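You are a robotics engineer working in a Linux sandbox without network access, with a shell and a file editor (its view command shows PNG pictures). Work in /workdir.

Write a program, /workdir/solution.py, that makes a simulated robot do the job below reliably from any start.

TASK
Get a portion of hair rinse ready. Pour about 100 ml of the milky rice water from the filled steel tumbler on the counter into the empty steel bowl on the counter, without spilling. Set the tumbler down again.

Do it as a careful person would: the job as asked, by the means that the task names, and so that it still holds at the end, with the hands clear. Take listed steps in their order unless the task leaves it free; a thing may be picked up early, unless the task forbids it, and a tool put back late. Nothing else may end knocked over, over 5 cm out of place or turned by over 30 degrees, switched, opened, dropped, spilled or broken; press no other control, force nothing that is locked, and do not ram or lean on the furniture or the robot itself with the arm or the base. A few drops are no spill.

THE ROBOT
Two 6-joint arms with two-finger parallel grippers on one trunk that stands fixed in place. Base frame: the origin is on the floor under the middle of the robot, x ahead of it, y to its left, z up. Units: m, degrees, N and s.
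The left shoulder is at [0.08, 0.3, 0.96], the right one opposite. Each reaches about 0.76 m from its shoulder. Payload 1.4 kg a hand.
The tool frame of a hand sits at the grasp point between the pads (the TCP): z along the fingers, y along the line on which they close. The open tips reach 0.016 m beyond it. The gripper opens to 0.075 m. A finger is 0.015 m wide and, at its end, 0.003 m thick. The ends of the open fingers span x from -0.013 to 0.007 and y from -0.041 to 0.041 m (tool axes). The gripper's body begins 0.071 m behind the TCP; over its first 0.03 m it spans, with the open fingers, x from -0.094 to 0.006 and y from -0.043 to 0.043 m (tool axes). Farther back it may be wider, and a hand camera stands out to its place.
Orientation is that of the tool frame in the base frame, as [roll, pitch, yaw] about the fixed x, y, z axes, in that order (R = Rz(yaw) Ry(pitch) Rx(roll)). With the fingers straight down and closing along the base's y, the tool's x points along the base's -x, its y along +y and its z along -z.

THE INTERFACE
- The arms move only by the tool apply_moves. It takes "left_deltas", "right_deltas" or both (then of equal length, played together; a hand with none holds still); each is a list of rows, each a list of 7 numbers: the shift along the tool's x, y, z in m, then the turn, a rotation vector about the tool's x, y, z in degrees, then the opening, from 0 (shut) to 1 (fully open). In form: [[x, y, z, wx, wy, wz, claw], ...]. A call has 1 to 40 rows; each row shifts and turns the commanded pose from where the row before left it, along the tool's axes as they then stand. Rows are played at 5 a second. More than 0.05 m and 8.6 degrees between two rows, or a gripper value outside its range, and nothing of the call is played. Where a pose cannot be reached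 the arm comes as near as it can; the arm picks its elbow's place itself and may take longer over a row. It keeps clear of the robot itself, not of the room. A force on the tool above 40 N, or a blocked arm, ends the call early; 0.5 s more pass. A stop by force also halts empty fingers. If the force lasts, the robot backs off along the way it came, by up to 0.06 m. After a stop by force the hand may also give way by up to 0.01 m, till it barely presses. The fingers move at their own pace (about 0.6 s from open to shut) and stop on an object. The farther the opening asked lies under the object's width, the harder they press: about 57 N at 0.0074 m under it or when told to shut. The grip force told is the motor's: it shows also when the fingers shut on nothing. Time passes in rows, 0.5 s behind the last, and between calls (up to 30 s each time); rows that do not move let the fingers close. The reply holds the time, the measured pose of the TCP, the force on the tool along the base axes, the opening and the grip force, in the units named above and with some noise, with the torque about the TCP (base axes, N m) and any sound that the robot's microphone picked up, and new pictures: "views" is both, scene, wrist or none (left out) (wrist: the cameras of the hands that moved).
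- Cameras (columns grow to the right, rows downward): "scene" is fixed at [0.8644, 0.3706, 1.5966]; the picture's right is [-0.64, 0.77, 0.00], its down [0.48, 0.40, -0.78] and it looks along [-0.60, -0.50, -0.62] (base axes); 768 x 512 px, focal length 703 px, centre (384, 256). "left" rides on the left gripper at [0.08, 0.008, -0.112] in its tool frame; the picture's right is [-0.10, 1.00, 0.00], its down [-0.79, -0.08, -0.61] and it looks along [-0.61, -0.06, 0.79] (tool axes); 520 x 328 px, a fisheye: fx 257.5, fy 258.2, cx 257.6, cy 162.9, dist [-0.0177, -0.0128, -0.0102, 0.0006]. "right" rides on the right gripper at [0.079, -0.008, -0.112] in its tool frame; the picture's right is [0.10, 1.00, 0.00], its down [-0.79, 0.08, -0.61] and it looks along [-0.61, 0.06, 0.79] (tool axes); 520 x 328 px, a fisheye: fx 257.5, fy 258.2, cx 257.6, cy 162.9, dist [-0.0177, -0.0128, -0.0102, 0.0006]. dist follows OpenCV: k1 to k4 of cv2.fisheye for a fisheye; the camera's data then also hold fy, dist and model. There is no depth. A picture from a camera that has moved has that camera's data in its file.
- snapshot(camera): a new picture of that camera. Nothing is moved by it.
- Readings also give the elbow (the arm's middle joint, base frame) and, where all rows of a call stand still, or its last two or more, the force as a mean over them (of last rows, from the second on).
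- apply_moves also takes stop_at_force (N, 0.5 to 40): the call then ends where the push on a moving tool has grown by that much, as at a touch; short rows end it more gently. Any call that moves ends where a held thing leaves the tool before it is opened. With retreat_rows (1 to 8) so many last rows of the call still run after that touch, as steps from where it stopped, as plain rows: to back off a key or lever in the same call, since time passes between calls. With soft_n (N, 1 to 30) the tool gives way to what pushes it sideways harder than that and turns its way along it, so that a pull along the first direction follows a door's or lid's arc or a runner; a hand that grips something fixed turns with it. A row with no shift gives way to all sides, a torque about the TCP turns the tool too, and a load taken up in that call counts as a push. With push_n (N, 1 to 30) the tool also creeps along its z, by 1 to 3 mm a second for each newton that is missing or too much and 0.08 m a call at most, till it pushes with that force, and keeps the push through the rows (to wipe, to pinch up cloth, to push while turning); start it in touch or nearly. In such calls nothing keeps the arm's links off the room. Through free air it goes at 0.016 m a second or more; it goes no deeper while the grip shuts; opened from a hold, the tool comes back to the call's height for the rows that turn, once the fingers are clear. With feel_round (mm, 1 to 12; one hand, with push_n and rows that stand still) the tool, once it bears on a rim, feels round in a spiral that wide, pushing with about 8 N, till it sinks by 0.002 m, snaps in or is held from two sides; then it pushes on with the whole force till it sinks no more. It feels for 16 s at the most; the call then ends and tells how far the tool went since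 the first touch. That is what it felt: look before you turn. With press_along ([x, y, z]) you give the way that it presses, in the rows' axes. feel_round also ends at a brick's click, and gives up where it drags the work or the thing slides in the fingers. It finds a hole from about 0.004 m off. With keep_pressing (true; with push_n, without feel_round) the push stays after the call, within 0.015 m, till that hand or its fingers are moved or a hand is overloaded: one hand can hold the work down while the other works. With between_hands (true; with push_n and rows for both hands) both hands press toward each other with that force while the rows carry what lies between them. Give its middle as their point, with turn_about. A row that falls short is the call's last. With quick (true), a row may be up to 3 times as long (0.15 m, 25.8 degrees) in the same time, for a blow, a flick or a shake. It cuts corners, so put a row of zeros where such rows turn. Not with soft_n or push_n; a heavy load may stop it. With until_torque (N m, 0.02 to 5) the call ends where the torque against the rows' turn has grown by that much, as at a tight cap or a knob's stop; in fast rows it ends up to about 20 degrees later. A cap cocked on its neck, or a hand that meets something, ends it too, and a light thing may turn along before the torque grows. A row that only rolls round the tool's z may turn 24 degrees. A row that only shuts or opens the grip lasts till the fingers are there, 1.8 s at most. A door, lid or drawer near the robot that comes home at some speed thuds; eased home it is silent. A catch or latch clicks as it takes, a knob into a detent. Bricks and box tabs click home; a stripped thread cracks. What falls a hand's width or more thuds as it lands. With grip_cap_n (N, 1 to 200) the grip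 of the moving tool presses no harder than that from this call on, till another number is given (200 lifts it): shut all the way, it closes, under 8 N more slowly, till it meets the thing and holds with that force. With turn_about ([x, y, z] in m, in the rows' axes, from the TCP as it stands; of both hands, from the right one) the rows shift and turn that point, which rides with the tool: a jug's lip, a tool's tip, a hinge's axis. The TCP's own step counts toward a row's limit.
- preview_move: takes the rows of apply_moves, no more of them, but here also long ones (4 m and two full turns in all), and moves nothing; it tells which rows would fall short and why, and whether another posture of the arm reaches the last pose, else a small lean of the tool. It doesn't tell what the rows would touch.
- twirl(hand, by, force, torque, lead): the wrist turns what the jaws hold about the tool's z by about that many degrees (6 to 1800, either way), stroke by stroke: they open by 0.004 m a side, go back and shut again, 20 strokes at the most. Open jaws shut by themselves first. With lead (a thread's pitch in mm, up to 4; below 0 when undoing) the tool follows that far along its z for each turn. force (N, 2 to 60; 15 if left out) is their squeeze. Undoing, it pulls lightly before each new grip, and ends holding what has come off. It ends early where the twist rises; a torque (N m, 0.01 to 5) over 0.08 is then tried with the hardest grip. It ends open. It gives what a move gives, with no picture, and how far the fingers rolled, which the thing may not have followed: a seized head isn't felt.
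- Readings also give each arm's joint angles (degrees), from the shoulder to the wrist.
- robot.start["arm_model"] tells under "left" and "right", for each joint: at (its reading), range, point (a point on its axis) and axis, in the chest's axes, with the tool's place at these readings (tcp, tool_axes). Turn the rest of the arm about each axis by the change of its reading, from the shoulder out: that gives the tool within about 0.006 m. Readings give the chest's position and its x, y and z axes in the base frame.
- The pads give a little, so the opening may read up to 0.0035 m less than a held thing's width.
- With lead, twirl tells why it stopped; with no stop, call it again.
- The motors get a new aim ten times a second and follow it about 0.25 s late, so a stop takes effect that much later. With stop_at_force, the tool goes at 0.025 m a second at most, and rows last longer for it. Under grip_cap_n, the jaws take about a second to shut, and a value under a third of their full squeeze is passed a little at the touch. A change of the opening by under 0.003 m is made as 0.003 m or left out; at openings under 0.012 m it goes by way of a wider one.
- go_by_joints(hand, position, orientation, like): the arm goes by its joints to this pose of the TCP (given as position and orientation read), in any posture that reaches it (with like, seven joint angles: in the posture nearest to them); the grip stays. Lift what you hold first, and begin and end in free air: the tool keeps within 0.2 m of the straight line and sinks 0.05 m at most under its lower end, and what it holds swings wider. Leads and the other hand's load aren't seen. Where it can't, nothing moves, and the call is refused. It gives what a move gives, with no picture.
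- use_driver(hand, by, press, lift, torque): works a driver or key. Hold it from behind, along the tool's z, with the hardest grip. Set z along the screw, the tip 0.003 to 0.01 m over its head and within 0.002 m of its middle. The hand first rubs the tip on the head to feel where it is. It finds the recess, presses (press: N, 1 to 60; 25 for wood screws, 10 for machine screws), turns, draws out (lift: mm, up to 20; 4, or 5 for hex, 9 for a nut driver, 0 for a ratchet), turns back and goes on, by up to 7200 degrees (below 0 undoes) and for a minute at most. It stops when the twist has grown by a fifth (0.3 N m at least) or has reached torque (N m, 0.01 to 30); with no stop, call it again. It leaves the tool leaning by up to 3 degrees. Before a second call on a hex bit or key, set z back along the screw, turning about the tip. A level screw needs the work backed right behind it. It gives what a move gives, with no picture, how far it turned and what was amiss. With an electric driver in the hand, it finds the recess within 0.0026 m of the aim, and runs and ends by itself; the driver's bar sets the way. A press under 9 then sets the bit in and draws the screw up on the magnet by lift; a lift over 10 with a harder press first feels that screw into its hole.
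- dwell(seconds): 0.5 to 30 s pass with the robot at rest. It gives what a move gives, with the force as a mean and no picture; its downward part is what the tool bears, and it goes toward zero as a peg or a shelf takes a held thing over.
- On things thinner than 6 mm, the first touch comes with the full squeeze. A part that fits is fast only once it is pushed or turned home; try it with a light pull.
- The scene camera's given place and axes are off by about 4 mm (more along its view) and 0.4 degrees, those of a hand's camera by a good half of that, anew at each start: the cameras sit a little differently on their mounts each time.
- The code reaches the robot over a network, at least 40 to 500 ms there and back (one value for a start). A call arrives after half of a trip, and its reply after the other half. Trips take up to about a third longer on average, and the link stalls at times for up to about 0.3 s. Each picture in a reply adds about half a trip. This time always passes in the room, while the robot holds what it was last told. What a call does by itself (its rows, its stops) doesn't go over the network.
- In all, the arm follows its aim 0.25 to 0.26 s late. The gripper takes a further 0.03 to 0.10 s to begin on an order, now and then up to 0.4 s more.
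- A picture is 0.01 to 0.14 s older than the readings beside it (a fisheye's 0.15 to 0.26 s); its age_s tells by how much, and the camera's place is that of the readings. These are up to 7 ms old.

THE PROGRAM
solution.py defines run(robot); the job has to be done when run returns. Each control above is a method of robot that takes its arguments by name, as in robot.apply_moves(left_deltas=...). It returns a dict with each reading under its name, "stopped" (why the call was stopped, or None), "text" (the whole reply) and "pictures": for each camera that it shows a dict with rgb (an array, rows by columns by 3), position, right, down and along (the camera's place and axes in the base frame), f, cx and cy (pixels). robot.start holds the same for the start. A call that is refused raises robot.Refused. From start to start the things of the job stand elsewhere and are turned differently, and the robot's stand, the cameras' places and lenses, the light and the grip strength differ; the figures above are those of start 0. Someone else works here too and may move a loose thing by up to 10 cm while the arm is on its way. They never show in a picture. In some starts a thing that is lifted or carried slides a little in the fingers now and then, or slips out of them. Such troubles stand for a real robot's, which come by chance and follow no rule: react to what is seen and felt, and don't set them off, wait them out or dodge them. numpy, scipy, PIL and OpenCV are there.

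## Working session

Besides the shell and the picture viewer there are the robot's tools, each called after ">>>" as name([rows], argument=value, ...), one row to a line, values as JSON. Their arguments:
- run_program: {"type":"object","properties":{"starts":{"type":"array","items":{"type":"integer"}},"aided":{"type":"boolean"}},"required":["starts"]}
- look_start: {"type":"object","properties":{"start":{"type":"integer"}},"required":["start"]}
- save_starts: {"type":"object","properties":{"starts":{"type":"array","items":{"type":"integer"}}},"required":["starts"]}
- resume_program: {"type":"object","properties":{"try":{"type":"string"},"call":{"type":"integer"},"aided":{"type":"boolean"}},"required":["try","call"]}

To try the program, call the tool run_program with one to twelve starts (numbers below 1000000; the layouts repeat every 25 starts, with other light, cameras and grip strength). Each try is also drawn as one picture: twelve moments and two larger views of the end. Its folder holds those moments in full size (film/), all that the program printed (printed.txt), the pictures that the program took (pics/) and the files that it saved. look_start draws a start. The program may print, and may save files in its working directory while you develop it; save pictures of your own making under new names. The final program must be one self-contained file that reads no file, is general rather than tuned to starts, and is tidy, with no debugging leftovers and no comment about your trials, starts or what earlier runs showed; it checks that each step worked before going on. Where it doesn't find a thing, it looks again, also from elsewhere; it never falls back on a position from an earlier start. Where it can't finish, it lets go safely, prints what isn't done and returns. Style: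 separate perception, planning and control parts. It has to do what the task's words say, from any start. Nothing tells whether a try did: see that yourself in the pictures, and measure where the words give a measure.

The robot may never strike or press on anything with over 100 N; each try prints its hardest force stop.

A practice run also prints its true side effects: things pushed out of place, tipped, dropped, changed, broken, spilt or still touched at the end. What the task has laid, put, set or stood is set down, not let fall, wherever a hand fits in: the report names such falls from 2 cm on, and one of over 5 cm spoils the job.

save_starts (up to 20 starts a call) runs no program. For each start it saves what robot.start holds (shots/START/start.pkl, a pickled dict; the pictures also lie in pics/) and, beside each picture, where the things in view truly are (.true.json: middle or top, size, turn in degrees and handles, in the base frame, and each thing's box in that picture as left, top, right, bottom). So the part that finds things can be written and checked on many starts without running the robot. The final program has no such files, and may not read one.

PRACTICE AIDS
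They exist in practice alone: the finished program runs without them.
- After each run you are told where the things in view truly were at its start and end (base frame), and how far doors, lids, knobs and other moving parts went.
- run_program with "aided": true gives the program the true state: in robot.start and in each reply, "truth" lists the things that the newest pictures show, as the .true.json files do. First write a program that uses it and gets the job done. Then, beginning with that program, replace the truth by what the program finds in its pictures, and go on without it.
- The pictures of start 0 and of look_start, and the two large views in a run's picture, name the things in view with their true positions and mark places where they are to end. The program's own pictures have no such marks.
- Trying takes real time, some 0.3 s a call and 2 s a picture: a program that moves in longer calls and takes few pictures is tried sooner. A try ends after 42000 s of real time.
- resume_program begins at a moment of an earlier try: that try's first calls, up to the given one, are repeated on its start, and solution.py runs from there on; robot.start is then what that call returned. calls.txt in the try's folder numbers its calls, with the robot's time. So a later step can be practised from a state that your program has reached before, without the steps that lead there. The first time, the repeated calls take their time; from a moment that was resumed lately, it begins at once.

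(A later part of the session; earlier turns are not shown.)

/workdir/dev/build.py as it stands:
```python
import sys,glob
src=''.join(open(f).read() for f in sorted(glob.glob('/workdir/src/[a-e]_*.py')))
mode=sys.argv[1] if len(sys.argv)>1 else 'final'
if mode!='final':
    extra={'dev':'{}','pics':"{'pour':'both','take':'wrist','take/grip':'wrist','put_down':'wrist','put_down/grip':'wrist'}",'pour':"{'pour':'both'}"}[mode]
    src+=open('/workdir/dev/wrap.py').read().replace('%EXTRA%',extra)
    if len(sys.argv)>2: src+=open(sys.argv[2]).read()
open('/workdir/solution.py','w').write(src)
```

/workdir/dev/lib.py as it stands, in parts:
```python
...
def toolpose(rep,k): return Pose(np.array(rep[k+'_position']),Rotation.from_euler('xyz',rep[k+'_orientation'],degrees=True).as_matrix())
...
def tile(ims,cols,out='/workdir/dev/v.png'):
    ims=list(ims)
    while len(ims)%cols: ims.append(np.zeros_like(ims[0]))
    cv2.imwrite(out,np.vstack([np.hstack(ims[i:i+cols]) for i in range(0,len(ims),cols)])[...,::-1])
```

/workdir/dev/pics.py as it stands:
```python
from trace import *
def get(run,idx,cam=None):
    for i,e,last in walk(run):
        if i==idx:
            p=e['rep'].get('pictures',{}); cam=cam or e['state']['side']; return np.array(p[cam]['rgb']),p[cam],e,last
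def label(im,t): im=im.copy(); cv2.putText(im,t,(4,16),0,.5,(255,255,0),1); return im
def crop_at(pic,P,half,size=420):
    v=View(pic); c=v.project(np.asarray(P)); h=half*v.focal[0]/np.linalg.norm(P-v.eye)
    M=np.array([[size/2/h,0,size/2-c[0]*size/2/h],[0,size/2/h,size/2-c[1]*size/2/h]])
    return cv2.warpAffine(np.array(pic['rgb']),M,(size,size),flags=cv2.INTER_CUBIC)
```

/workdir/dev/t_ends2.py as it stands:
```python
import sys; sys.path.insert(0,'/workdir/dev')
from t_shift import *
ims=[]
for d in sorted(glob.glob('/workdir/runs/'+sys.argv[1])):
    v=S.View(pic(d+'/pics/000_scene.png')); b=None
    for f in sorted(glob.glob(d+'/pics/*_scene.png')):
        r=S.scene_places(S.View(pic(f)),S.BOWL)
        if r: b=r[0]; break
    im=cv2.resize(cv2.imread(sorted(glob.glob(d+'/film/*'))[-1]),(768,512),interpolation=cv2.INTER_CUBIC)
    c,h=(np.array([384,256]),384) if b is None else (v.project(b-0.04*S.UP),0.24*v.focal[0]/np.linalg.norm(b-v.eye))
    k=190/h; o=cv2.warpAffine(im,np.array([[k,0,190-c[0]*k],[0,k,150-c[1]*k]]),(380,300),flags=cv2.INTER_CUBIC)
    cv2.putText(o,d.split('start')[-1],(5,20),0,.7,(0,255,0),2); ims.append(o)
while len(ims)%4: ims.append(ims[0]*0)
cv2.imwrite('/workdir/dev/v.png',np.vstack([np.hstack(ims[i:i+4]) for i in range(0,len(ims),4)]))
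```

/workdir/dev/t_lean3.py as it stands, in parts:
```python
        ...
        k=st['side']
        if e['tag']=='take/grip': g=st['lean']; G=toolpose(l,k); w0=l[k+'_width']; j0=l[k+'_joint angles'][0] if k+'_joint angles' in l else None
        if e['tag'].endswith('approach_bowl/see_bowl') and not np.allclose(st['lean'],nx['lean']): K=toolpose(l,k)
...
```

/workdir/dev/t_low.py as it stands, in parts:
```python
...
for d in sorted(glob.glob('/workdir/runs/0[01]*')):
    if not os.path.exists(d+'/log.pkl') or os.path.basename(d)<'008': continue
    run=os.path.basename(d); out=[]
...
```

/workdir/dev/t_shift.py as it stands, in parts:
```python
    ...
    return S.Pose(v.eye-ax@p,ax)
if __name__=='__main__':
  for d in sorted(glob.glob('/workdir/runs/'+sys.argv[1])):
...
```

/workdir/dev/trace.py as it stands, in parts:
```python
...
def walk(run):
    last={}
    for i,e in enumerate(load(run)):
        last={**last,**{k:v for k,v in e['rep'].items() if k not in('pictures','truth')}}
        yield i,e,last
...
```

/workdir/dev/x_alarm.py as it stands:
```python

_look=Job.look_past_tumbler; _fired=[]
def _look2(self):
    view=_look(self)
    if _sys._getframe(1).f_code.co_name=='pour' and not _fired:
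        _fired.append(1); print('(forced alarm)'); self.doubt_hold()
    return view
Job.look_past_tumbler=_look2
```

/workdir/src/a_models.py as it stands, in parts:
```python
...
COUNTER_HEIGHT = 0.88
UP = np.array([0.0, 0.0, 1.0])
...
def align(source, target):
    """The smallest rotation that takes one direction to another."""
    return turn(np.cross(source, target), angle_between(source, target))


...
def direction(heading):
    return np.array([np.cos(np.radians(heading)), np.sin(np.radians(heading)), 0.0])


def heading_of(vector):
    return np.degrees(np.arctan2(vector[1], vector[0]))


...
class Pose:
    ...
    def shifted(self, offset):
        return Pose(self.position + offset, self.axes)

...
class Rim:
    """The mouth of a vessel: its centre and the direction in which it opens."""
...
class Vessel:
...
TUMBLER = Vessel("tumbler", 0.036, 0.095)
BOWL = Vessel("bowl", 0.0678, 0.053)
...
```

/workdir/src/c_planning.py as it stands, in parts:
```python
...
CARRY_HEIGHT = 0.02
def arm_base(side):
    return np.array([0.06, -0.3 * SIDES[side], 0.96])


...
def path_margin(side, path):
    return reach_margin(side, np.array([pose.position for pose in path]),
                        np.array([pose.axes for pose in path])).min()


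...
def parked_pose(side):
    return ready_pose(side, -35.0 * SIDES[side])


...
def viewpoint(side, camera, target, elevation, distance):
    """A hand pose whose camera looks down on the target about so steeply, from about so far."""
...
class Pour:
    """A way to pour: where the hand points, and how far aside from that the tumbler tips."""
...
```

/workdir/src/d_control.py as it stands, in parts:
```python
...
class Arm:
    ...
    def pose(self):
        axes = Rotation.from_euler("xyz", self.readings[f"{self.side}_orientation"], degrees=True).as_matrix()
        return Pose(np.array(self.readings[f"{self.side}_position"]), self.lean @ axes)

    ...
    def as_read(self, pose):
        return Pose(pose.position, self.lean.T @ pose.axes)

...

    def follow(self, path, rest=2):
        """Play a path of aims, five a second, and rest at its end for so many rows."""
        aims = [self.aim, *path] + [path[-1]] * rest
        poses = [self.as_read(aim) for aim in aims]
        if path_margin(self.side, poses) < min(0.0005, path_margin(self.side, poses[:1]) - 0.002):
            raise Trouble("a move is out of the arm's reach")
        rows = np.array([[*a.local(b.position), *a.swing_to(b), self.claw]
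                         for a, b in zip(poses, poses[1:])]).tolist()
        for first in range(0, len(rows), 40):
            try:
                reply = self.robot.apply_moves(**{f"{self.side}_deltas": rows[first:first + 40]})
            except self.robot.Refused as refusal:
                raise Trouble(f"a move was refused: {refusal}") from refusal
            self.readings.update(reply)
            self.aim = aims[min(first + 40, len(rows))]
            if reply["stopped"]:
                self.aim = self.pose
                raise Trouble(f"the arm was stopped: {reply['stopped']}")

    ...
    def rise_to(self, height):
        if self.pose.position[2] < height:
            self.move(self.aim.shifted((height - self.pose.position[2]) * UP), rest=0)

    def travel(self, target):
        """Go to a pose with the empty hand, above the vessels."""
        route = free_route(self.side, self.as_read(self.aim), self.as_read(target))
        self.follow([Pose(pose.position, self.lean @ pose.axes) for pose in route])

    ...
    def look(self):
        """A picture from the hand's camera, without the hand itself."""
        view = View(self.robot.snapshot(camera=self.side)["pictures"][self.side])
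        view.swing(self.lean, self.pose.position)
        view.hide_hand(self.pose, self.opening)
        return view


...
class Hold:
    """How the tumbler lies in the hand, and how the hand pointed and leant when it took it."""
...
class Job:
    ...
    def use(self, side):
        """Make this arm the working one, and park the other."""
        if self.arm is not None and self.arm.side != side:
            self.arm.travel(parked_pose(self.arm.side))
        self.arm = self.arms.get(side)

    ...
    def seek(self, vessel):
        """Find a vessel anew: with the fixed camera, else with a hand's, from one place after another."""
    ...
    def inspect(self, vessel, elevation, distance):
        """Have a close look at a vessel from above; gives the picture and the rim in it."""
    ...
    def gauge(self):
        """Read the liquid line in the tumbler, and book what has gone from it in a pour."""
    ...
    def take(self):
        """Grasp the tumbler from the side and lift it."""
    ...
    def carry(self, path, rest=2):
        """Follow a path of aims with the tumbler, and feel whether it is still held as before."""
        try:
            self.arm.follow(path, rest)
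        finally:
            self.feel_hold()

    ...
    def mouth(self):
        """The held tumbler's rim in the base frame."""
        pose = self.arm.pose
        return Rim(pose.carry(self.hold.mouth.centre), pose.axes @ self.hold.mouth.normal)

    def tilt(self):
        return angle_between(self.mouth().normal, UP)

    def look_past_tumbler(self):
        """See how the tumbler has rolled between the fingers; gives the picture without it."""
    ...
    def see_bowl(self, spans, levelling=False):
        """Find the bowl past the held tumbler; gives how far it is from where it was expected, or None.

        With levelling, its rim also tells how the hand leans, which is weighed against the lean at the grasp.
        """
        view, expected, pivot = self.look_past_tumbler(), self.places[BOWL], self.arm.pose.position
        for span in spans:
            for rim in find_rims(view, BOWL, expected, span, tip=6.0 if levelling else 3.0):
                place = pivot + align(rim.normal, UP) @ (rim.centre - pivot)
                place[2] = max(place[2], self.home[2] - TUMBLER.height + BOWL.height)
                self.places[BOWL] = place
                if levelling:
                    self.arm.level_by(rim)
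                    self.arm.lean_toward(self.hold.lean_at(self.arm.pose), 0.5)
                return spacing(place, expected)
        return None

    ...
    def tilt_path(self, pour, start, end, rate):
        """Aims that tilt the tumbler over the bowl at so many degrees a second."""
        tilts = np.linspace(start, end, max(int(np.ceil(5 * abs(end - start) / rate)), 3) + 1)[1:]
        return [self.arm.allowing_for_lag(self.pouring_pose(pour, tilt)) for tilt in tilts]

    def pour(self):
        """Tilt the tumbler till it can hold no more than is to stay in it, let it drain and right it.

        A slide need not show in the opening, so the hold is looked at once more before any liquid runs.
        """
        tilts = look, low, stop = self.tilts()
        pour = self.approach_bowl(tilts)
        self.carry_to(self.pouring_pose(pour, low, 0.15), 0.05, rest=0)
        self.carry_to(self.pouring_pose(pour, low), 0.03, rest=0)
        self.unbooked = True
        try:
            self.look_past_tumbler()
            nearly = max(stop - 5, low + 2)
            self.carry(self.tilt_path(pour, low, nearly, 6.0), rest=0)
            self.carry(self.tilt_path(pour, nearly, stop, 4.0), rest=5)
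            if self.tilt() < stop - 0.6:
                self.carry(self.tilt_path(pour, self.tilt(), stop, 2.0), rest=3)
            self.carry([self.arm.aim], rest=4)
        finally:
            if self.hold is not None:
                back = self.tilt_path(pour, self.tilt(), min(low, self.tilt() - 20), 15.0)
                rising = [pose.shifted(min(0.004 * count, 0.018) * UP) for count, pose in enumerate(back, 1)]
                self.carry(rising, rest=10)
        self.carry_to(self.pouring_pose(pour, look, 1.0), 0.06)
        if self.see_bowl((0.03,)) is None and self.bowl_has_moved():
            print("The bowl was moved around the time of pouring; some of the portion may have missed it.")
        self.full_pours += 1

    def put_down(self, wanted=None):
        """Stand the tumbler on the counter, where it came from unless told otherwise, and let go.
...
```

>>> run_program(starts=[410,401])

```text
start 410: the program ran to its end; ended at 76 s after 32 calls; force stops 0; side effects: none; picture: runs/023_start410/film.png
truly, at the start (base frame, m): steel tumbler middle [0.523, -0.184, 0.928], turned 29.0 degrees; steel bowl middle [0.527, 0.147, 0.906], turned 87.0 degrees; kitchen scale tare button middle [0.706, 0.357, 0.899], slid to -0.0 (shut 0.0, open 0.002); top drawer unit drawer middle [0.652, -0.425, 0.755], slid to 0.0 (shut 0.0, open 0.475); second drawer unit drawer middle [0.652, -0.425, 0.605], slid to 0.0 (shut 0.0, open 0.475); kitchen scale middle [0.79, 0.415, 0.889], turned -88.0 degrees; left pot cupboard door middle [0.454, 0.449, 0.475], turned to 0.0 degrees (shut 0.0, open 94.0)
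truly, at the end (base frame, m): steel tumbler middle [0.544, 0.128, 1.021], turned 76.0 degrees; steel bowl middle [0.527, 0.147, 0.906], turned 87.0 degrees; kitchen scale tare button middle [0.706, 0.357, 0.899], slid to -0.0 (shut 0.0, open 0.002); saucepan middle [0.853, -0.023, 0.922], turned -175.0 degrees; kitchen scale middle [0.79, 0.415, 0.889], turned -88.0 degrees
truly, parts that move: kitchen scale tare button slides from 0 (shut) to 2 (open) mm: -0 at the start, -0 to -0 on the way, -0 at the end; top drawer unit drawer slides from 0 (shut) to 475 (open) mm: 0 at the start, 0 to 0 on the way, 0 at the end; second drawer unit drawer slides from 0 (shut) to 475 (open) mm: 0 at the start, 0 to 0 on the way, 0 at the end; left pot cupboard door turns from 0 (shut) to 94 (open) degrees: 0 at the start, 0 to 0 on the way, 0 at the end
The tumbler holds 131 ml.
(forced alarm)
A step failed: the tumbler has shifted in the fingers.
Getting clear failed: a move is out of the arm's reach.
Getting clear failed: a move is out of the arm's reach.
Getting clear failed: a move is out of the arm's reach.
Getting clear failed: a move is out of the arm's reach.
Not done: the hand cannot get clear. About 0 ml of 100 are known to be in the bowl.

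start 401: the program ran to its end; ended at 240 s after 107 calls; force stops 0; side effects: none; picture: runs/023_start401/film.png
truly, at the start (base frame, m): steel tumbler middle [0.439, 0.068, 0.928], turned 6.0 degrees; steel bowl middle [0.454, 0.221, 0.906], turned -110.0 degrees; top drawer unit drawer middle [0.602, -0.225, 0.755], slid to 0.0 (shut 0.0, open 0.475); second drawer unit drawer middle [0.602, -0.225, 0.605], slid to 0.0 (shut 0.0, open 0.475); right pot cupboard door middle [0.404, 0.251, 0.475], turned to 0.0 degrees (shut 0.0, open 94.0); kitchen scale tare button middle [0.656, 0.557, 0.899], slid to -0.0 (shut 0.0, open 0.002)
truly, at the end (base frame, m): steel tumbler middle [0.445, 0.066, 0.928], turned 8.0 degrees; steel bowl middle [0.454, 0.221, 0.906], turned -110.0 degrees
truly, parts that move: top drawer unit drawer slides from 0 (shut) to 475 (open) mm: 0 at the start, 0 to 0 on the way, 0 at the end; second drawer unit drawer slides from 0 (shut) to 475 (open) mm: 0 at the start, 0 to 0 on the way, 0 at the end; right pot cupboard door turns from 0 (shut) to 94 (open) degrees: 0 at the start, 0 to 0 on the way, 0 at the end; kitchen scale tare button slides from 0 (shut) to 2 (open) mm: -0 at the start, -0 to -0 on the way, -0 at the end
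The tumbler holds 129 ml.
(forced alarm)
A step failed: the tumbler has shifted in the fingers.
The tumbler holds 123 ml.
The tumbler holds 36 ml.
Done: about 93 ml are in the bowl, and the tumbler stands on the counter.
```

```bash
cd /workdir; python3 dev/build.py final; md5sum solution.py; python3 dev/t_ends2.py '023*'
```

```text
56e0c32d5e56305d536f319f2e0bf295  solution.py
```

View /workdir/dev/v.png

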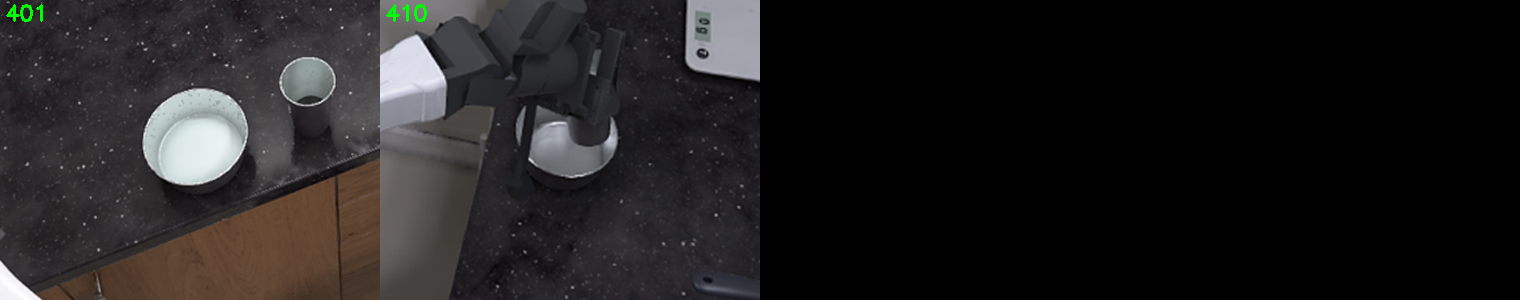

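```bash
cd /workdir/dev; cat > t_stuck.py <<'E'
from pics import *
import os
class Fake:
    class Refused(Exception): pass
    def __init__(s,start): s.start=start
def rebuild(run,idx):
    L=list(walk(run)); start=L[0][1]['rep']; i,e,_=L[idx]; l=L[idx-1][2]; st=e['state']
    j=Job(Fake(start)); a=j.arm=j.arms[st['side']]; a.readings.update(l); a.lean=st['lean']; a.aim=Pose(*st['aim'])
    j.places={v:st['places'][v.name].copy() for v in (BOWL,TUMBLER)}
    gi=[n for n,x,_ in L[:idx] if x['tag']=='take/grip'][-1]; g=L[gi][1]['state']; G=toolpose(L[gi][2],st['side'])
    j.hold=Hold(Rim(*st['mouth']),a.opening,g['lean']@G.axes,g['lean'])
    j.home=Pose(G.position,g['lean']@G.axes).carry(L[gi+1][1]['state']['mouth'][0]); j.front=min(j.home[0],j.places[BOWL][0])
    return j
if __name__=='__main__':
    run='023_start410'
    for idx in range(-5,0):
        j=rebuild(run,idx); a=j.arm; print(idx,'tilt %.0f aim margin %.4f pose margin %.4f'%(j.tilt(),path_margin(a.side,[a.as_read(a.aim)]),path_margin(a.side,[a.as_read(a.pose)])),a.readings['right_joint angles'])
    def show(path,rest=2):
        print(np.array([path_margin(a.side,[a.as_read(p)]) for p in path]).round(3)); print(np.array([p.position for p in path[:14]]).round(3).tolist()); raise SystemExit
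    a.follow=show; j.hold.sure=False; j.put_down()
E
python3 t_stuck.py
```

```text
-5 tilt 39 aim margin 0.0321 pose margin 0.0314 [37.4, 45.3, 0.0, 54.1, 25.7, 88.4, -45.7]
-4 tilt 40 aim margin 0.0260 pose margin 0.0282 [42.2, 46.3, 0.0, 51.8, 25.4, 93.2, -43.6]
-3 tilt 39 aim margin 0.0206 pose margin 0.0215 [43.6, 50.3, 0.0, 47.3, 26.7, 94.3, -42.1]
-2 tilt 39 aim margin 0.0206 pose margin 0.0215 [43.6, 50.3, 0.0, 47.3, 26.7, 94.3, -42.1]
-1 tilt 21 aim margin 0.0084 pose margin 0.0087 [40.4, 53.4, 0.0, 35.0, 36.8, 81.1, -27.4]
[ 0.007  0.002 -0.003 -0.008 -0.01  -0.009 -0.005  0.     0.008  0.016  0.026  0.036  0.05   0.068  0.086  0.103  0.121  0.116  0.112  0.108  0.105  0.103  0.1    0.099  0.098  0.097  0.096  0.096
  0.095  0.096  0.097]
[[0.558, 0.128, 1.03], [0.558, 0.128, 1.04], [0.558, 0.128, 1.051], [0.558, 0.128, 1.061], [0.558, 0.128, 1.065], [0.558, 0.126, 1.065], [0.557, 0.122, 1.065], [0.556, 0.115, 1.065], [0.555, 0.105, 1.065], [0.553, 0.093, 1.065], [0.551, 0.08, 1.065], [0.549, 0.065, 1.065], [0.547, 0.048, 1.059], [0.546, 0.031, 1.046]]
```

```bash
cd /workdir; cat > dev/t_abort.py <<'E'
from t_stuck import *
def attach(j):
    a=j.arm; k=a.side; follow=a.follow
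    def apply_moves(**kw):
        old=a.as_read(a.aim); new=old
        for r in kw[k+'_deltas']:
            assert np.linalg.norm(r[:3])<0.05 and np.linalg.norm(r[3:6])<8.6,r
            new=Pose(new.carry(np.array(r[:3])),new.axes@Rotation.from_rotvec(r[3:6],degrees=True).as_matrix())
        P=a.as_read(a.pose)
        return {k+'_position':P.position+new.position-old.position,k+'_orientation':Rotation.from_matrix(P.axes@old.axes.T@new.axes).as_euler('xyz',degrees=True),'stopped':None}
    j.robot.apply_moves=apply_moves; j.lower_onto_counter=lambda:None
    if hasattr(a,'within_reach'):
        w=a.within_reach
        def spy(p):
            q=w(p); drawn.append(np.linalg.norm(q.position-p.position)); return q
        a.within_reach=spy
n=bad=0; worst=0
for d in sorted(glob.glob('/workdir/runs/01[2-8]*')+glob.glob('/workdir/runs/023*')):
    if not os.path.exists(d+'/log.pkl'): continue
    run=os.path.basename(d); L=list(walk(run)); import t_stuck; t_stuck.walk=lambda r:L
    ids=[i for i,e,_ in L if e['tag']=='pour' and e['kind']=='move']
    if len(ids)<3: continue
    for idx in [ids[0]-2,ids[0]]+ids[2:7]:
        if L[idx][1]['state']['mouth'] is None: continue
        drawn=[0]; j=rebuild(run,idx); attach(j); j.hold.sure=False; n+=1; msg=''
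        if idx==ids[2]:
            m=j.mouth(); up=align(m.normal,UP)@j.arm.pose.axes; h=heading_of(up[:,2]); pour=Pour(h,heading_of(m.normal)-h)
            try: j.carry([p.shifted(min(0.004*c,0.018)*UP) for c,p in enumerate(j.tilt_path(pour,j.tilt(),j.tilt()-20,15.),1)])
            except Trouble as t: msg+=' righting: '+str(t)
        try: j.put_down()
        except Trouble as t: msg+=' put_down: '+str(t)
        worst=max(worst,max(drawn))
        if msg: bad+=1; (bad<8) and print(run,idx,msg)
print(n,'aborts,',bad,'refused; drawn in by at most %.0f mm'%(worst*1e3))
E
cd dev; echo before; timeout 280 python3 t_abort.py; cd ..; python3 - <<'E'
p='src/d_control.py'; s=open(p).read()
def rep(a,b):
    global s
    assert s.count(a)==1,(s.count(a),a)
    s=s.replace(a,b)
rep('''    def follow(self, path, rest=2):''','''    def within_reach(self, aim):
        """The aim, drawn a little toward the shoulder if it lies beyond full stretch."""
        inward = -direction(heading_of(aim.position - arm_base(self.side)))
        nearer = (aim.shifted(way * inward) for way in np.arange(0, 0.05, 0.001))
        return next((pose for pose in nearer if path_margin(self.side, [self.as_read(pose)]) > 0.001), aim)

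    def follow(self, path, rest=2):''')
rep("            self.arm.follow(path, rest)\n","            self.arm.follow([self.arm.within_reach(aim) for aim in path], rest)\n")
open(p,'w').write(s)
E
cd dev; echo after; timeout 280 python3 t_abort.py
```

```text
before
012_start29 34  put_down: a move is out of the arm's reach
012_start29 38  put_down: a move is out of the arm's reach
012_start35 31  put_down: a move is out of the arm's reach
014_start6 77  put_down: a move is out of the arm's reach
014_start6 78  put_down: a move is out of the arm's reach
014_start6 79  put_down: a move is out of the arm's reach
015_start122 62  put_down: a move is out of the arm's reach
346 aborts, 17 refused; drawn in by at most 0 mm
after
346 aborts, 0 refused; drawn in by at most 22 mm
```

```bash
cd /workdir; python3 dev/build.py dev dev/x_alarm.py; python3 -c "import solution"
```

```text
(no output)
```

>>> run_program(starts=[410,6,122])

```text
start 410: the program ran to its end; ended at 371 s after 163 calls; force stops 0; side effects: none; picture: runs/024_start410/film.png
truly, at the start (base frame, m): steel tumbler middle [0.523, -0.184, 0.928], turned 29.0 degrees; steel bowl middle [0.527, 0.147, 0.906], turned 87.0 degrees; kitchen scale tare button middle [0.706, 0.357, 0.899], slid to -0.0 (shut 0.0, open 0.002); top drawer unit drawer middle [0.652, -0.425, 0.755], slid to 0.0 (shut 0.0, open 0.475); second drawer unit drawer middle [0.652, -0.425, 0.605], slid to 0.0 (shut 0.0, open 0.475); kitchen scale middle [0.79, 0.415, 0.889], turned -88.0 degrees; left pot cupboard door middle [0.454, 0.449, 0.475], turned to 0.0 degrees (shut 0.0, open 94.0)
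truly, at the end (base frame, m): steel tumbler middle [0.531, 0.026, 0.928], turned 99.0 degrees; steel bowl middle [0.527, 0.147, 0.906], turned 88.0 degrees
truly, parts that move: kitchen scale tare button slides from 0 (shut) to 2 (open) mm: -0 at the start, -0 to -0 on the way, -0 at the end; top drawer unit drawer slides from 0 (shut) to 475 (open) mm: 0 at the start, 0 to 0 on the way, 0 at the end; second drawer unit drawer slides from 0 (shut) to 475 (open) mm: 0 at the start, 0 to 0 on the way, 0 at the end; left pot cupboard door turns from 0 (shut) to 94 (open) degrees: 0 at the start, 0 to 0 on the way, 0 at the end
The tumbler holds 131 ml.
A step failed: the tumbler slipped from the fingers.
The tumbler holds 131 ml.
(forced alarm)
A step failed: the tumbler has shifted in the fingers.
The tumbler holds 122 ml.
A step failed: the tumbler slipped from the fingers.
The tumbler holds 129 ml.
The tumbler holds 43 ml.
Done: about 94 ml are in the bowl, and the tumbler stands on the counter.

start 6: the program ran to its end; ended at 312 s after 138 calls; force stops 0; side effects: none; picture: runs/024_start6/film.png
truly, at the start (base frame, m): steel tumbler middle [0.594, -0.1, 0.928], turned 119.0 degrees; steel bowl middle [0.604, 0.122, 0.906], turned -86.0 degrees; top drawer unit drawer middle [0.752, -0.125, 0.755], slid to 0.0 (shut 0.0, open 0.475); right pot cupboard door middle [0.554, 0.351, 0.475], turned to 0.0 degrees (shut 0.0, open 94.0)
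truly, at the end (base frame, m): steel tumbler middle [0.595, -0.051, 0.928], turned -136.0 degrees; steel bowl middle [0.604, 0.122, 0.906], turned -86.0 degrees
truly, parts that move: top drawer unit drawer slides from 0 (shut) to 475 (open) mm: 0 at the start, 0 to 0 on the way, 0 at the end; right pot cupboard door turns from 0 (shut) to 94 (open) degrees: 0 at the start, 0 to 0 on the way, 0 at the end; second drawer unit drawer slides from 0 (shut) to 475 (open) mm: 0 at the start, 0 to 0 on the way, 0 at the end
The tumbler holds 133 ml.
(forced alarm)
A step failed: the tumbler has shifted in the fingers.
The tumbler holds 129 ml.
The tumbler holds 36 ml.
Done: about 97 ml are in the bowl, and the tumbler stands on the counter.

start 122: the program ran to its end; ended at 459 s after 179 calls; force stops 0; side effects: none; picture: runs/024_start122/film.png
truly, at the start (base frame, m): steel tumbler middle [0.606, -0.095, 0.928], turned -114.0 degrees; steel bowl middle [0.572, 0.127, 0.906], turned -60.0 degrees; top drawer unit drawer middle [0.652, -0.325, 0.755], slid to 0.0 (shut 0.0, open 0.475); kitchen scale tare button middle [0.706, 0.457, 0.899], slid to -0.0 (shut 0.0, open 0.002); second drawer unit drawer middle [0.652, -0.325, 0.605], slid to 0.0 (shut 0.0, open 0.475); right pot cupboard door middle [0.454, 0.151, 0.475], turned to 0.0 degrees (shut 0.0, open 94.0)
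truly, at the end (base frame, m): steel tumbler middle [0.598, -0.06, 0.928], turned -100.0 degrees; steel bowl middle [0.572, 0.127, 0.906], turned -60.0 degrees
truly, parts that move: top drawer unit drawer slides from 0 (shut) to 475 (open) mm: 0 at the start, 0 to 0 on the way, 0 at the end; kitchen scale tare button slides from 0 (shut) to 2 (open) mm: -0 at the start, -0 to -0 on the way, -0 at the end; second drawer unit drawer slides from 0 (shut) to 475 (open) mm: 0 at the start, 0 to 0 on the way, 0 at the end; right pot cupboard door turns from 0 (shut) to 94 (open) degrees: 0 at the start, 0 to 0 on the way, 0 at the end
The tumbler holds 134 ml.
A step failed: the tumbler has shifted in the fingers.
(forced alarm)
A step failed: the tumbler has shifted in the fingers.
The tumbler holds 126 ml.
The tumbler holds 34 ml.
Done: about 100 ml are in the bowl, and the tumbler stands on the counter.
```

```bash
cd /workdir; python3 dev/build.py final; md5sum solution.py; python3 dev/t_ends2.py '024*'
```

```text
075a5d91e59b6b18eea1b1810929705b  solution.py
```

View /workdir/dev/v.png

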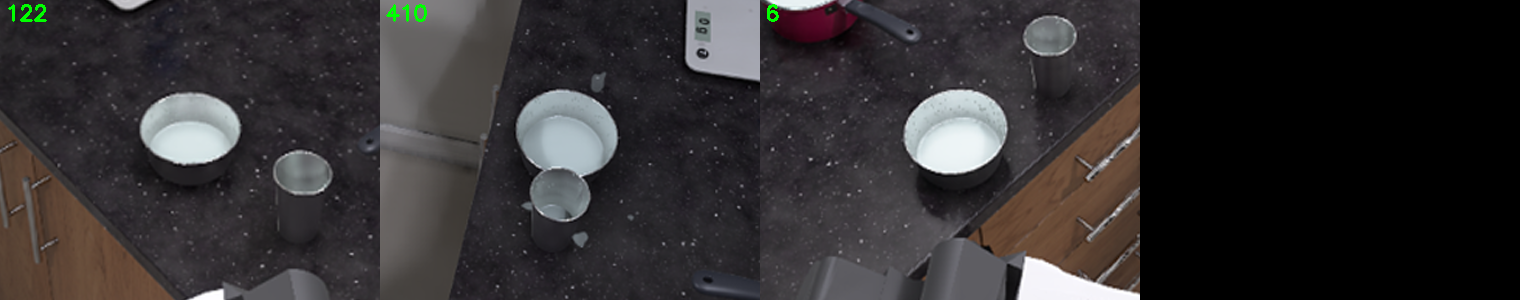

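```bash
cd /workdir; python3 - <<'E'
p='src/d_control.py'; s=open(p).read()
a='''        self.unbooked = True
        try:
            self.look_past_tumbler()
'''
assert s.count(a)==1
open(p,'w').write(s.replace(a,'''        try:
            self.look_past_tumbler()
            self.unbooked = True
'''))
E
python3 dev/build.py final; cat dev/x_scale.py; for d in runs/*; do if grep -q "display" $d/solution.py 2>/dev/null && grep -q "def display" $d/solution.py; then echo $d; head -12 $d/printed.txt | cut -c1-160; fi; done | head -70; cat dev/t_g2.py
```

```text
_RAISE=[0.0]; _STOP=[60.]
Vessel.top=property(lambda v: COUNTER_HEIGHT+v.height+(_RAISE[0] if v.name=='tumbler' else 0))
_tilts=Job.tilts
Job.tilts=lambda self:(*_tilts(self)[:2],_STOP[0])
def _perform(self):
    for side, arm in self.arms.items():
        arm.rise_to(TUMBLER.top + 0.015); arm.travel(parked_pose(side))
    b=np.array([t for t in self.robot.start['truth'] if 'tare' in t['name']][0]['centre'])
    def display():
        self.arm.travel(viewpoint('left',self.arm.camera,b+[0,.05,0],55,.2)); self.arm.look()
    def weigh():
        self.put_down(np.array([b[0]+.055,b[1]+.02,self.hold.home[2]+.02])); _RAISE[0]=.02
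        display(); self.inspect(TUMBLER,42,.21); self.take(); _RAISE[0]=0.
        self.put_down(np.array([.5,.25,self.hold.home[2]-.02])); self.gauge()
    for v in (BOWL,TUMBLER): self.seek(v)
    self.use('left'); self.inspect(BOWL,42,.27); self.gauge()
    self.take(); weigh()
    for stop in (66,71,76):
        _STOP[0]=stop; self.inspect(TUMBLER,42,.21); self.take(); self.pour(); weigh()
    self.use(None)
Job.perform=_perform
runs/008_start30
The tumbler holds 139 ml.
Not done: the camera cannot be brought to look there. About 0 ml of 100 are known to be in the bowl.
runs/008_start5
The tumbler holds 147 ml.
Not done: the tumbler does not show where it is looked for. About 0 ml of 100 are known to be in the bowl.
runs/008_start9
The tumbler holds 134 ml.
Not done: the camera cannot be brought to look there. About 0 ml of 100 are known to be in the bowl.
runs/009_start5
The tumbler holds 147 ml.
The tumbler holds 148 ml.
The tumbler holds 57 ml.
The tumbler holds 33 ml.
Not done: the bowl does not show from the carrying hand. About 115 ml of 100 are known to be in the bowl.
runs/009_start55
The tumbler holds 143 ml.
The tumbler holds 136 ml.
The tumbler holds 63 ml.
The tumbler holds 32 ml.
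The tumbler holds 16 ml.
Done: about 120 ml are in the bowl, and the tumbler stands on the counter.
from pics import *
import os
def gauges(run):
    L=list(walk(run)); groups=[]; prev=-9
    for n,(i,e,l) in enumerate(L[:-1]):
        st=e.get('state')
        if e['kind']=='snap' and e['tag']=='gauge/inspect':
            k=st['side']; P=toolpose(l,k); P=Pose(P.position,st['lean']@P.axes); pic=e['rep']['pictures'][k]
            v=View(pic); v.swing(st['lean'],P.position); v.hide_hand(P,l[k+'_width'])
            near=np.r_[st['places']['tumbler'][:2],.983]
            r=find_rims(v,TUMBLER,near,.045,rise=.024,tip=6.)
            if not r: continue
            if i-prev>3: groups.append([])
            prev=i; groups[-1].append((i,v,r[0],pic))
    return groups
if __name__=='__main__':
    ims=[]
    for run in sys.argv[1:]:
        for g in gauges(run):
            ev=[liquid_line_evidence(v,r) for i,v,r,p in g]; d,dist=liquid_depth(ev)
            print(run,[i for i,*_ in g],round(d*1000,1),round(volume_under(d)),round(dist,2),[ (round(volume_under(liquid_depth([x])[0])),round(liquid_depth([x])[1],1)) for x in ev])
            for i,v,r,p in g[:4]:
                c=v.project(r.centre-.02*r.normal); h=.055*v.focal[0]/np.linalg.norm(r.centre-v.eye); S=300; k=S/2/h
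                M=np.array([[k,0,S/2-c[0]*k],[0,k,S/2-c[1]*k]]); im=cv2.warpAffine(np.array(p['rgb']),M,(S,S),flags=cv2.INTER_CUBIC)
                for u in v.project(circle(r.centre-d*r.normal,inner_radius(d),r.normal,16)): cv2.circle(im,tuple((M@np.r_[u,1]).round().astype(int).tolist()),1,(255,0,0),-1)
                ims.append(label(im,f'{i} {volume_under(d):.0f}'))
            while len(ims)%4: ims.append(np.zeros_like(ims[0]))
    tile(ims,4)
```

```bash
cd /workdir/dev; python3 t_g2.py 009_start5 009_start55 024_start410 024_start122 023_start401 | sed 's/np.float64//g'; python3 - <<'E'
from pics import *
ims=[]
for run in ('009_start5','009_start55'):
    L=list(walk(run)); b=np.array([t for t in L[0][1]['rep']['truth'] if 'tare' in t['name']][0]['centre'])
    for i,e,l in L:
        if e['kind']=='snap' and 'display' in e['tag']:
            ims.append(label(crop_at(e['rep']['pictures']['left'],b+[0,.055,0],.055,300)[::-1,::-1].copy(),f'{run} {i}'))
    while len(ims)%4: ims.append(ims[0]*0)
tile(ims,4)
E
```

```text
Traceback (most recent call last):
  File "/workdir/dev/t_g2.py", line 19, in <module>
    for g in gauges(run):
             ~~~~~~^^^^^
  File "/workdir/dev/t_g2.py", line 4, in gauges
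    L=list(walk(run)); groups=[]; prev=-9
  File "/workdir/dev/trace.py", line 5, in walk
    for i,e in enumerate(load(run)):
                         ~~~~^^^^^
  File "/workdir/dev/trace.py", line 2, in load
    def load(run): return pickle.load(open(glob.glob(f'/workdir/runs/{run}')[0]+'/log.pkl','rb'))
                                      ~~~~^^^^^^^^^^^^^^^^^^^^^^^^^^^^^^^^^^^^^^^^^^^^^^^^^^^^^^
FileNotFoundError: [Errno 2] No such file or directory: '/workdir/runs/009_start5/log.pkl'
Traceback (most recent call last):
  File "<stdin>", line 4, in <module>
  File "/workdir/dev/trace.py", line 5, in walk
    for i,e in enumerate(load(run)):
                         ~~~~^^^^^
  File "/workdir/dev/trace.py", line 2, in load
    def load(run): return pickle.load(open(glob.glob(f'/workdir/runs/{run}')[0]+'/log.pkl','rb'))
                                      ~~~~^^^^^^^^^^^^^^^^^^^^^^^^^^^^^^^^^^^^^^^^^^^^^^^^^^^^^^
FileNotFoundError: [Errno 2] No such file or directory: '/workdir/runs/009_start5/log.pkl'
```

View /workdir/dev/v.png

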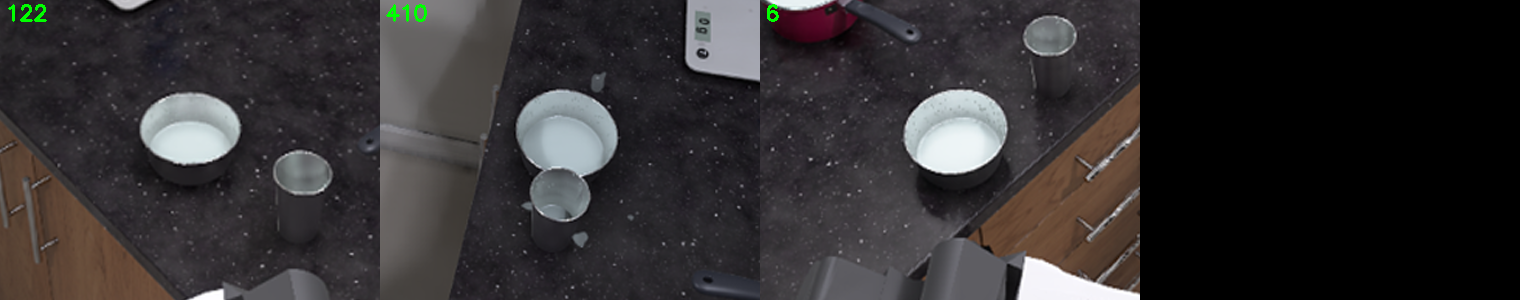

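```bash
cd /workdir; cat > dev/x_scale2.py <<'E'

_RAISE=[0.0]; CARRY_HEIGHT=0.05
Vessel.top=property(lambda v: COUNTER_HEIGHT+v.height+(_RAISE[0] if v.name=='tumbler' else 0))
def _perform(self):
    for side, arm in self.arms.items():
        arm.rise_to(TUMBLER.top + 0.015); arm.travel(parked_pose(side))
    b=np.array([t for t in self.robot.start['truth'] if 'tare' in t['name']][0]['centre'])
    def display():
        self.arm.travel(viewpoint('left',self.arm.camera,b+[0,.05,0],55,.2)); self.arm.look()
    def weigh():
        self.put_down(np.array([b[0]+.055,b[1]+.02,self.home[2]+.02])); _RAISE[0]=.02
        display(); self.inspect(TUMBLER,42,.21); self.take(); _RAISE[0]=0.
        self.put_down(np.array([.5,.25,self.home[2]-.02])); self.gauge()
    for v in (BOWL,TUMBLER): self.seek(v)
    self.use('left'); self.inspect(BOWL,42,.27); self.gauge()
    self.take(); weigh()
    self.take(); self.pour(); weigh()
    self.use(None)
Job.perform=_perform
E
python3 dev/build.py dev dev/x_scale2.py; python3 -c "import solution"; cd dev; python3 t_g2.py 024_start410 024_start122 023_start401 024_start6| sed 's/np.float64//g'
```

```text
024_start410 [8, 10, 12] 34.6 131 3.07 [(129, (2.4)), (131, (2.5)), (131, (2.7))]
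024_start410 [32, 34, 36] 34.4 131 2.83 [(131, (2.7)), (131, (2.4)), (131, (3.8))]
024_start410 [83, 85, 88] 37.9 122 2.53 [(119, (2.8)), (122, (3.5)), (127, (1.6))]
024_start410 [111, 113, 116] 35.4 129 2.88 [(129, (1.4)), (121, (3.4)), (131, (1.9))]
024_start410 [157, 159, 162] 71.5 43 1.84 [(43, (2.5)), (43, (1.6)), (36, (1.3))]
024_start122 [8, 10, 12] 33.4 134 6.62 [(135, (5.4)), (134, (5.7)), (134, (4.9))]
024_start122 [121, 124, 127] 36.4 126 2.69 [(128, (2.3)), (126, (3.6)), (125, (1.8))]
024_start122 [172, 175, 178] 76.1 34 2.33 [(32, (2.3)), (35, (2.5)), (34, (2.2))]
023_start401 [8, 10, 12] 35.1 129 3.56 [(129, (2.5)), (131, (4.4)), (128, (3.3))]
023_start401 [56, 58, 60] 37.4 123 2.39 [(110, (2.2)), (134, (5.3)), (123, (2.8))]
023_start401 [102, 104, 106] 74.9 36 2.71 [(36, (1.5)), (34, (5.2)), (36, (1.8))]
024_start6 [8, 10, 12] 33.6 133 5.06 [(134, (3.8)), (133, (7.0)), (133, (4.4))]
024_start6 [83, 86, 89] 35.1 129 3.71 [(129, (6.9)), (124, (3.6)), (129, (2.5))]
024_start6 [131, 134, 137] 74.9 36 2.4 [(36, (2.6)), (32, (3.0)), (37, (1.9))]
```

>>> run_program(starts=[5,55,30], aided=true)

```text
start 5: the program ran to its end; ended at 295 s after 140 calls; force stops 0; side effects: none; picture: runs/025_start5/film.png
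truly, at the start (base frame, m): steel tumbler middle [0.444, -0.19, 0.928], turned 73.0 degrees; steel bowl middle [0.564, -0.008, 0.906], turned 154.0 degrees; top drawer unit drawer middle [0.552, -0.275, 0.755], slid to 0.0 (shut 0.0, open 0.475); second drawer unit drawer middle [0.552, -0.275, 0.605], slid to 0.0 (shut 0.0, open 0.475); kitchen scale tare button middle [0.606, 0.507, 0.899], slid to -0.0 (shut 0.0, open 0.002); right pot cupboard door middle [0.354, 0.201, 0.475], turned to 0.0 degrees (shut 0.0, open 94.0)
truly, at the end (base frame, m): steel tumbler middle [0.499, 0.253, 0.928], turned 90.0 degrees; steel bowl middle [0.564, -0.008, 0.906], turned 154.0 degrees; kitchen scale tare button middle [0.606, 0.507, 0.899], slid to -0.0 (shut 0.0, open 0.002)
truly, parts that move: top drawer unit drawer slides from 0 (shut) to 475 (open) mm: 0 at the start, 0 to 0 on the way, 0 at the end; second drawer unit drawer slides from 0 (shut) to 475 (open) mm: 0 at the start, 0 to 0 on the way, 0 at the end; kitchen scale tare button slides from 0 (shut) to 2 (open) mm: -0 at the start, -0 to -0 on the way, -0 at the end; right pot cupboard door turns from 0 (shut) to 94 (open) degrees: 0 at the start, 0 to 0 on the way, 0 at the end
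The tumbler holds 136 ml.
The tumbler holds 133 ml.
The tumbler holds 32 ml.
Done: about 102 ml are in the bowl, and the tumbler stands on the counter.

start 55: the program ran to its end; ended at 67 s after 27 calls; force stops 0; side effects: none; picture: runs/025_start55/film.png
truly, at the start (base frame, m): steel tumbler middle [0.444, -0.19, 0.928], turned 73.0 degrees; steel bowl middle [0.564, -0.008, 0.906], turned 154.0 degrees; top drawer unit drawer middle [0.552, -0.275, 0.755], slid to 0.0 (shut 0.0, open 0.475); second drawer unit drawer middle [0.552, -0.275, 0.605], slid to 0.0 (shut 0.0, open 0.475); kitchen scale tare button middle [0.606, 0.507, 0.899], slid to -0.0 (shut 0.0, open 0.002); right pot cupboard door middle [0.354, 0.201, 0.475], turned to 0.0 degrees (shut 0.0, open 94.0)
truly, at the end (base frame, m): steel tumbler middle [0.67, 0.51, 0.95], turned 149.0 degrees; steel bowl middle [0.564, -0.008, 0.906], turned 154.0 degrees; kitchen scale tare button middle [0.606, 0.507, 0.899], slid to -0.0 (shut 0.0, open 0.002); kitchen scale middle [0.69, 0.565, 0.889], turned -88.0 degrees
truly, parts that move: top drawer unit drawer slides from 0 (shut) to 475 (open) mm: 0 at the start, 0 to 0 on the way, 0 at the end; second drawer unit drawer slides from 0 (shut) to 475 (open) mm: 0 at the start, 0 to 0 on the way, 0 at the end; kitchen scale tare button slides from 0 (shut) to 2 (open) mm: -0 at the start, -0 to -0 on the way, -0 at the end; right pot cupboard door turns from 0 (shut) to 94 (open) degrees: 0 at the start, 0 to 0 on the way, 0 at the end
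The tumbler holds 130 ml.
Not done: the tumbler has shifted in the fingers. About 0 ml of 100 are known to be in the bowl.

start 30: the program ran to its end; ended at 347 s after 138 calls; force stops 0; side effects: none; picture: runs/025_start30/film.png
truly, at the start (base frame, m): steel tumbler middle [0.444, -0.19, 0.928], turned 73.0 degrees; steel bowl middle [0.564, -0.008, 0.906], turned 154.0 degrees; top drawer unit drawer middle [0.552, -0.275, 0.755], slid to 0.0 (shut 0.0, open 0.475); second drawer unit drawer middle [0.552, -0.275, 0.605], slid to 0.0 (shut 0.0, open 0.475); kitchen scale tare button middle [0.606, 0.507, 0.899], slid to -0.0 (shut 0.0, open 0.002); right pot cupboard door middle [0.354, 0.201, 0.475], turned to 0.0 degrees (shut 0.0, open 94.0)
truly, at the end (base frame, m): steel tumbler middle [0.5, 0.253, 0.928], turned 98.0 degrees; steel bowl middle [0.564, -0.008, 0.906], turned 154.0 degrees
truly, parts that move: top drawer unit drawer slides from 0 (shut) to 475 (open) mm: 0 at the start, 0 to 0 on the way, 0 at the end; second drawer unit drawer slides from 0 (shut) to 475 (open) mm: 0 at the start, 0 to 0 on the way, 0 at the end; kitchen scale tare button slides from 0 (shut) to 2 (open) mm: -0 at the start, -0 to -0 on the way, -0 at the end; right pot cupboard door turns from 0 (shut) to 94 (open) degrees: 0 at the start, 0 to 0 on the way, 0 at the end
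The tumbler holds 129 ml.
The tumbler holds 129 ml.
The tumbler holds 27 ml.
Done: about 102 ml are in the bowl, and the tumbler stands on the counter.
```

```bash
cd /workdir; python3 dev/build.py final; cd dev; python3 - <<'E'
from pics import *
ims=[]
for run in ('025_start5','025_start55','025_start30'):
    L=list(walk(run)); b=np.array([t for t in L[0][1]['rep']['truth'] if 'tare' in t['name']][0]['centre'])
    for i,e,l in L:
        if e['kind']=='snap' and 'display' in e['tag']:
            ims.append(label(crop_at(e['rep']['pictures']['left'],b+[0,.055,0],.055,250)[::-1,::-1].copy(),f'{run} {i}'))
tile(ims,len(ims))
E
```

```text
(no output)
```

View /workdir/dev/v.png

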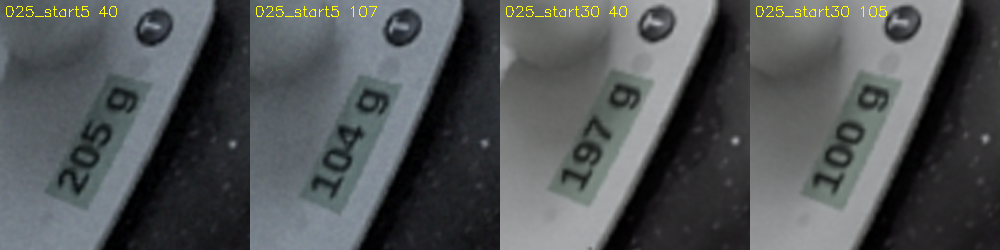

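```bash
cd /workdir; python3 dev/build.py final; wc -l solution.py; awk 'length>120' solution.py|wc -l; grep -c "pickle\|open(\|truth" solution.py; md5sum solution.py; ls runs | tail -5
```

```text
1317 solution.py
0
0
170740ea461abb9b6a7863a06375f14c  solution.py
024_start410
024_start6
025_start30
025_start5
025_start55
```

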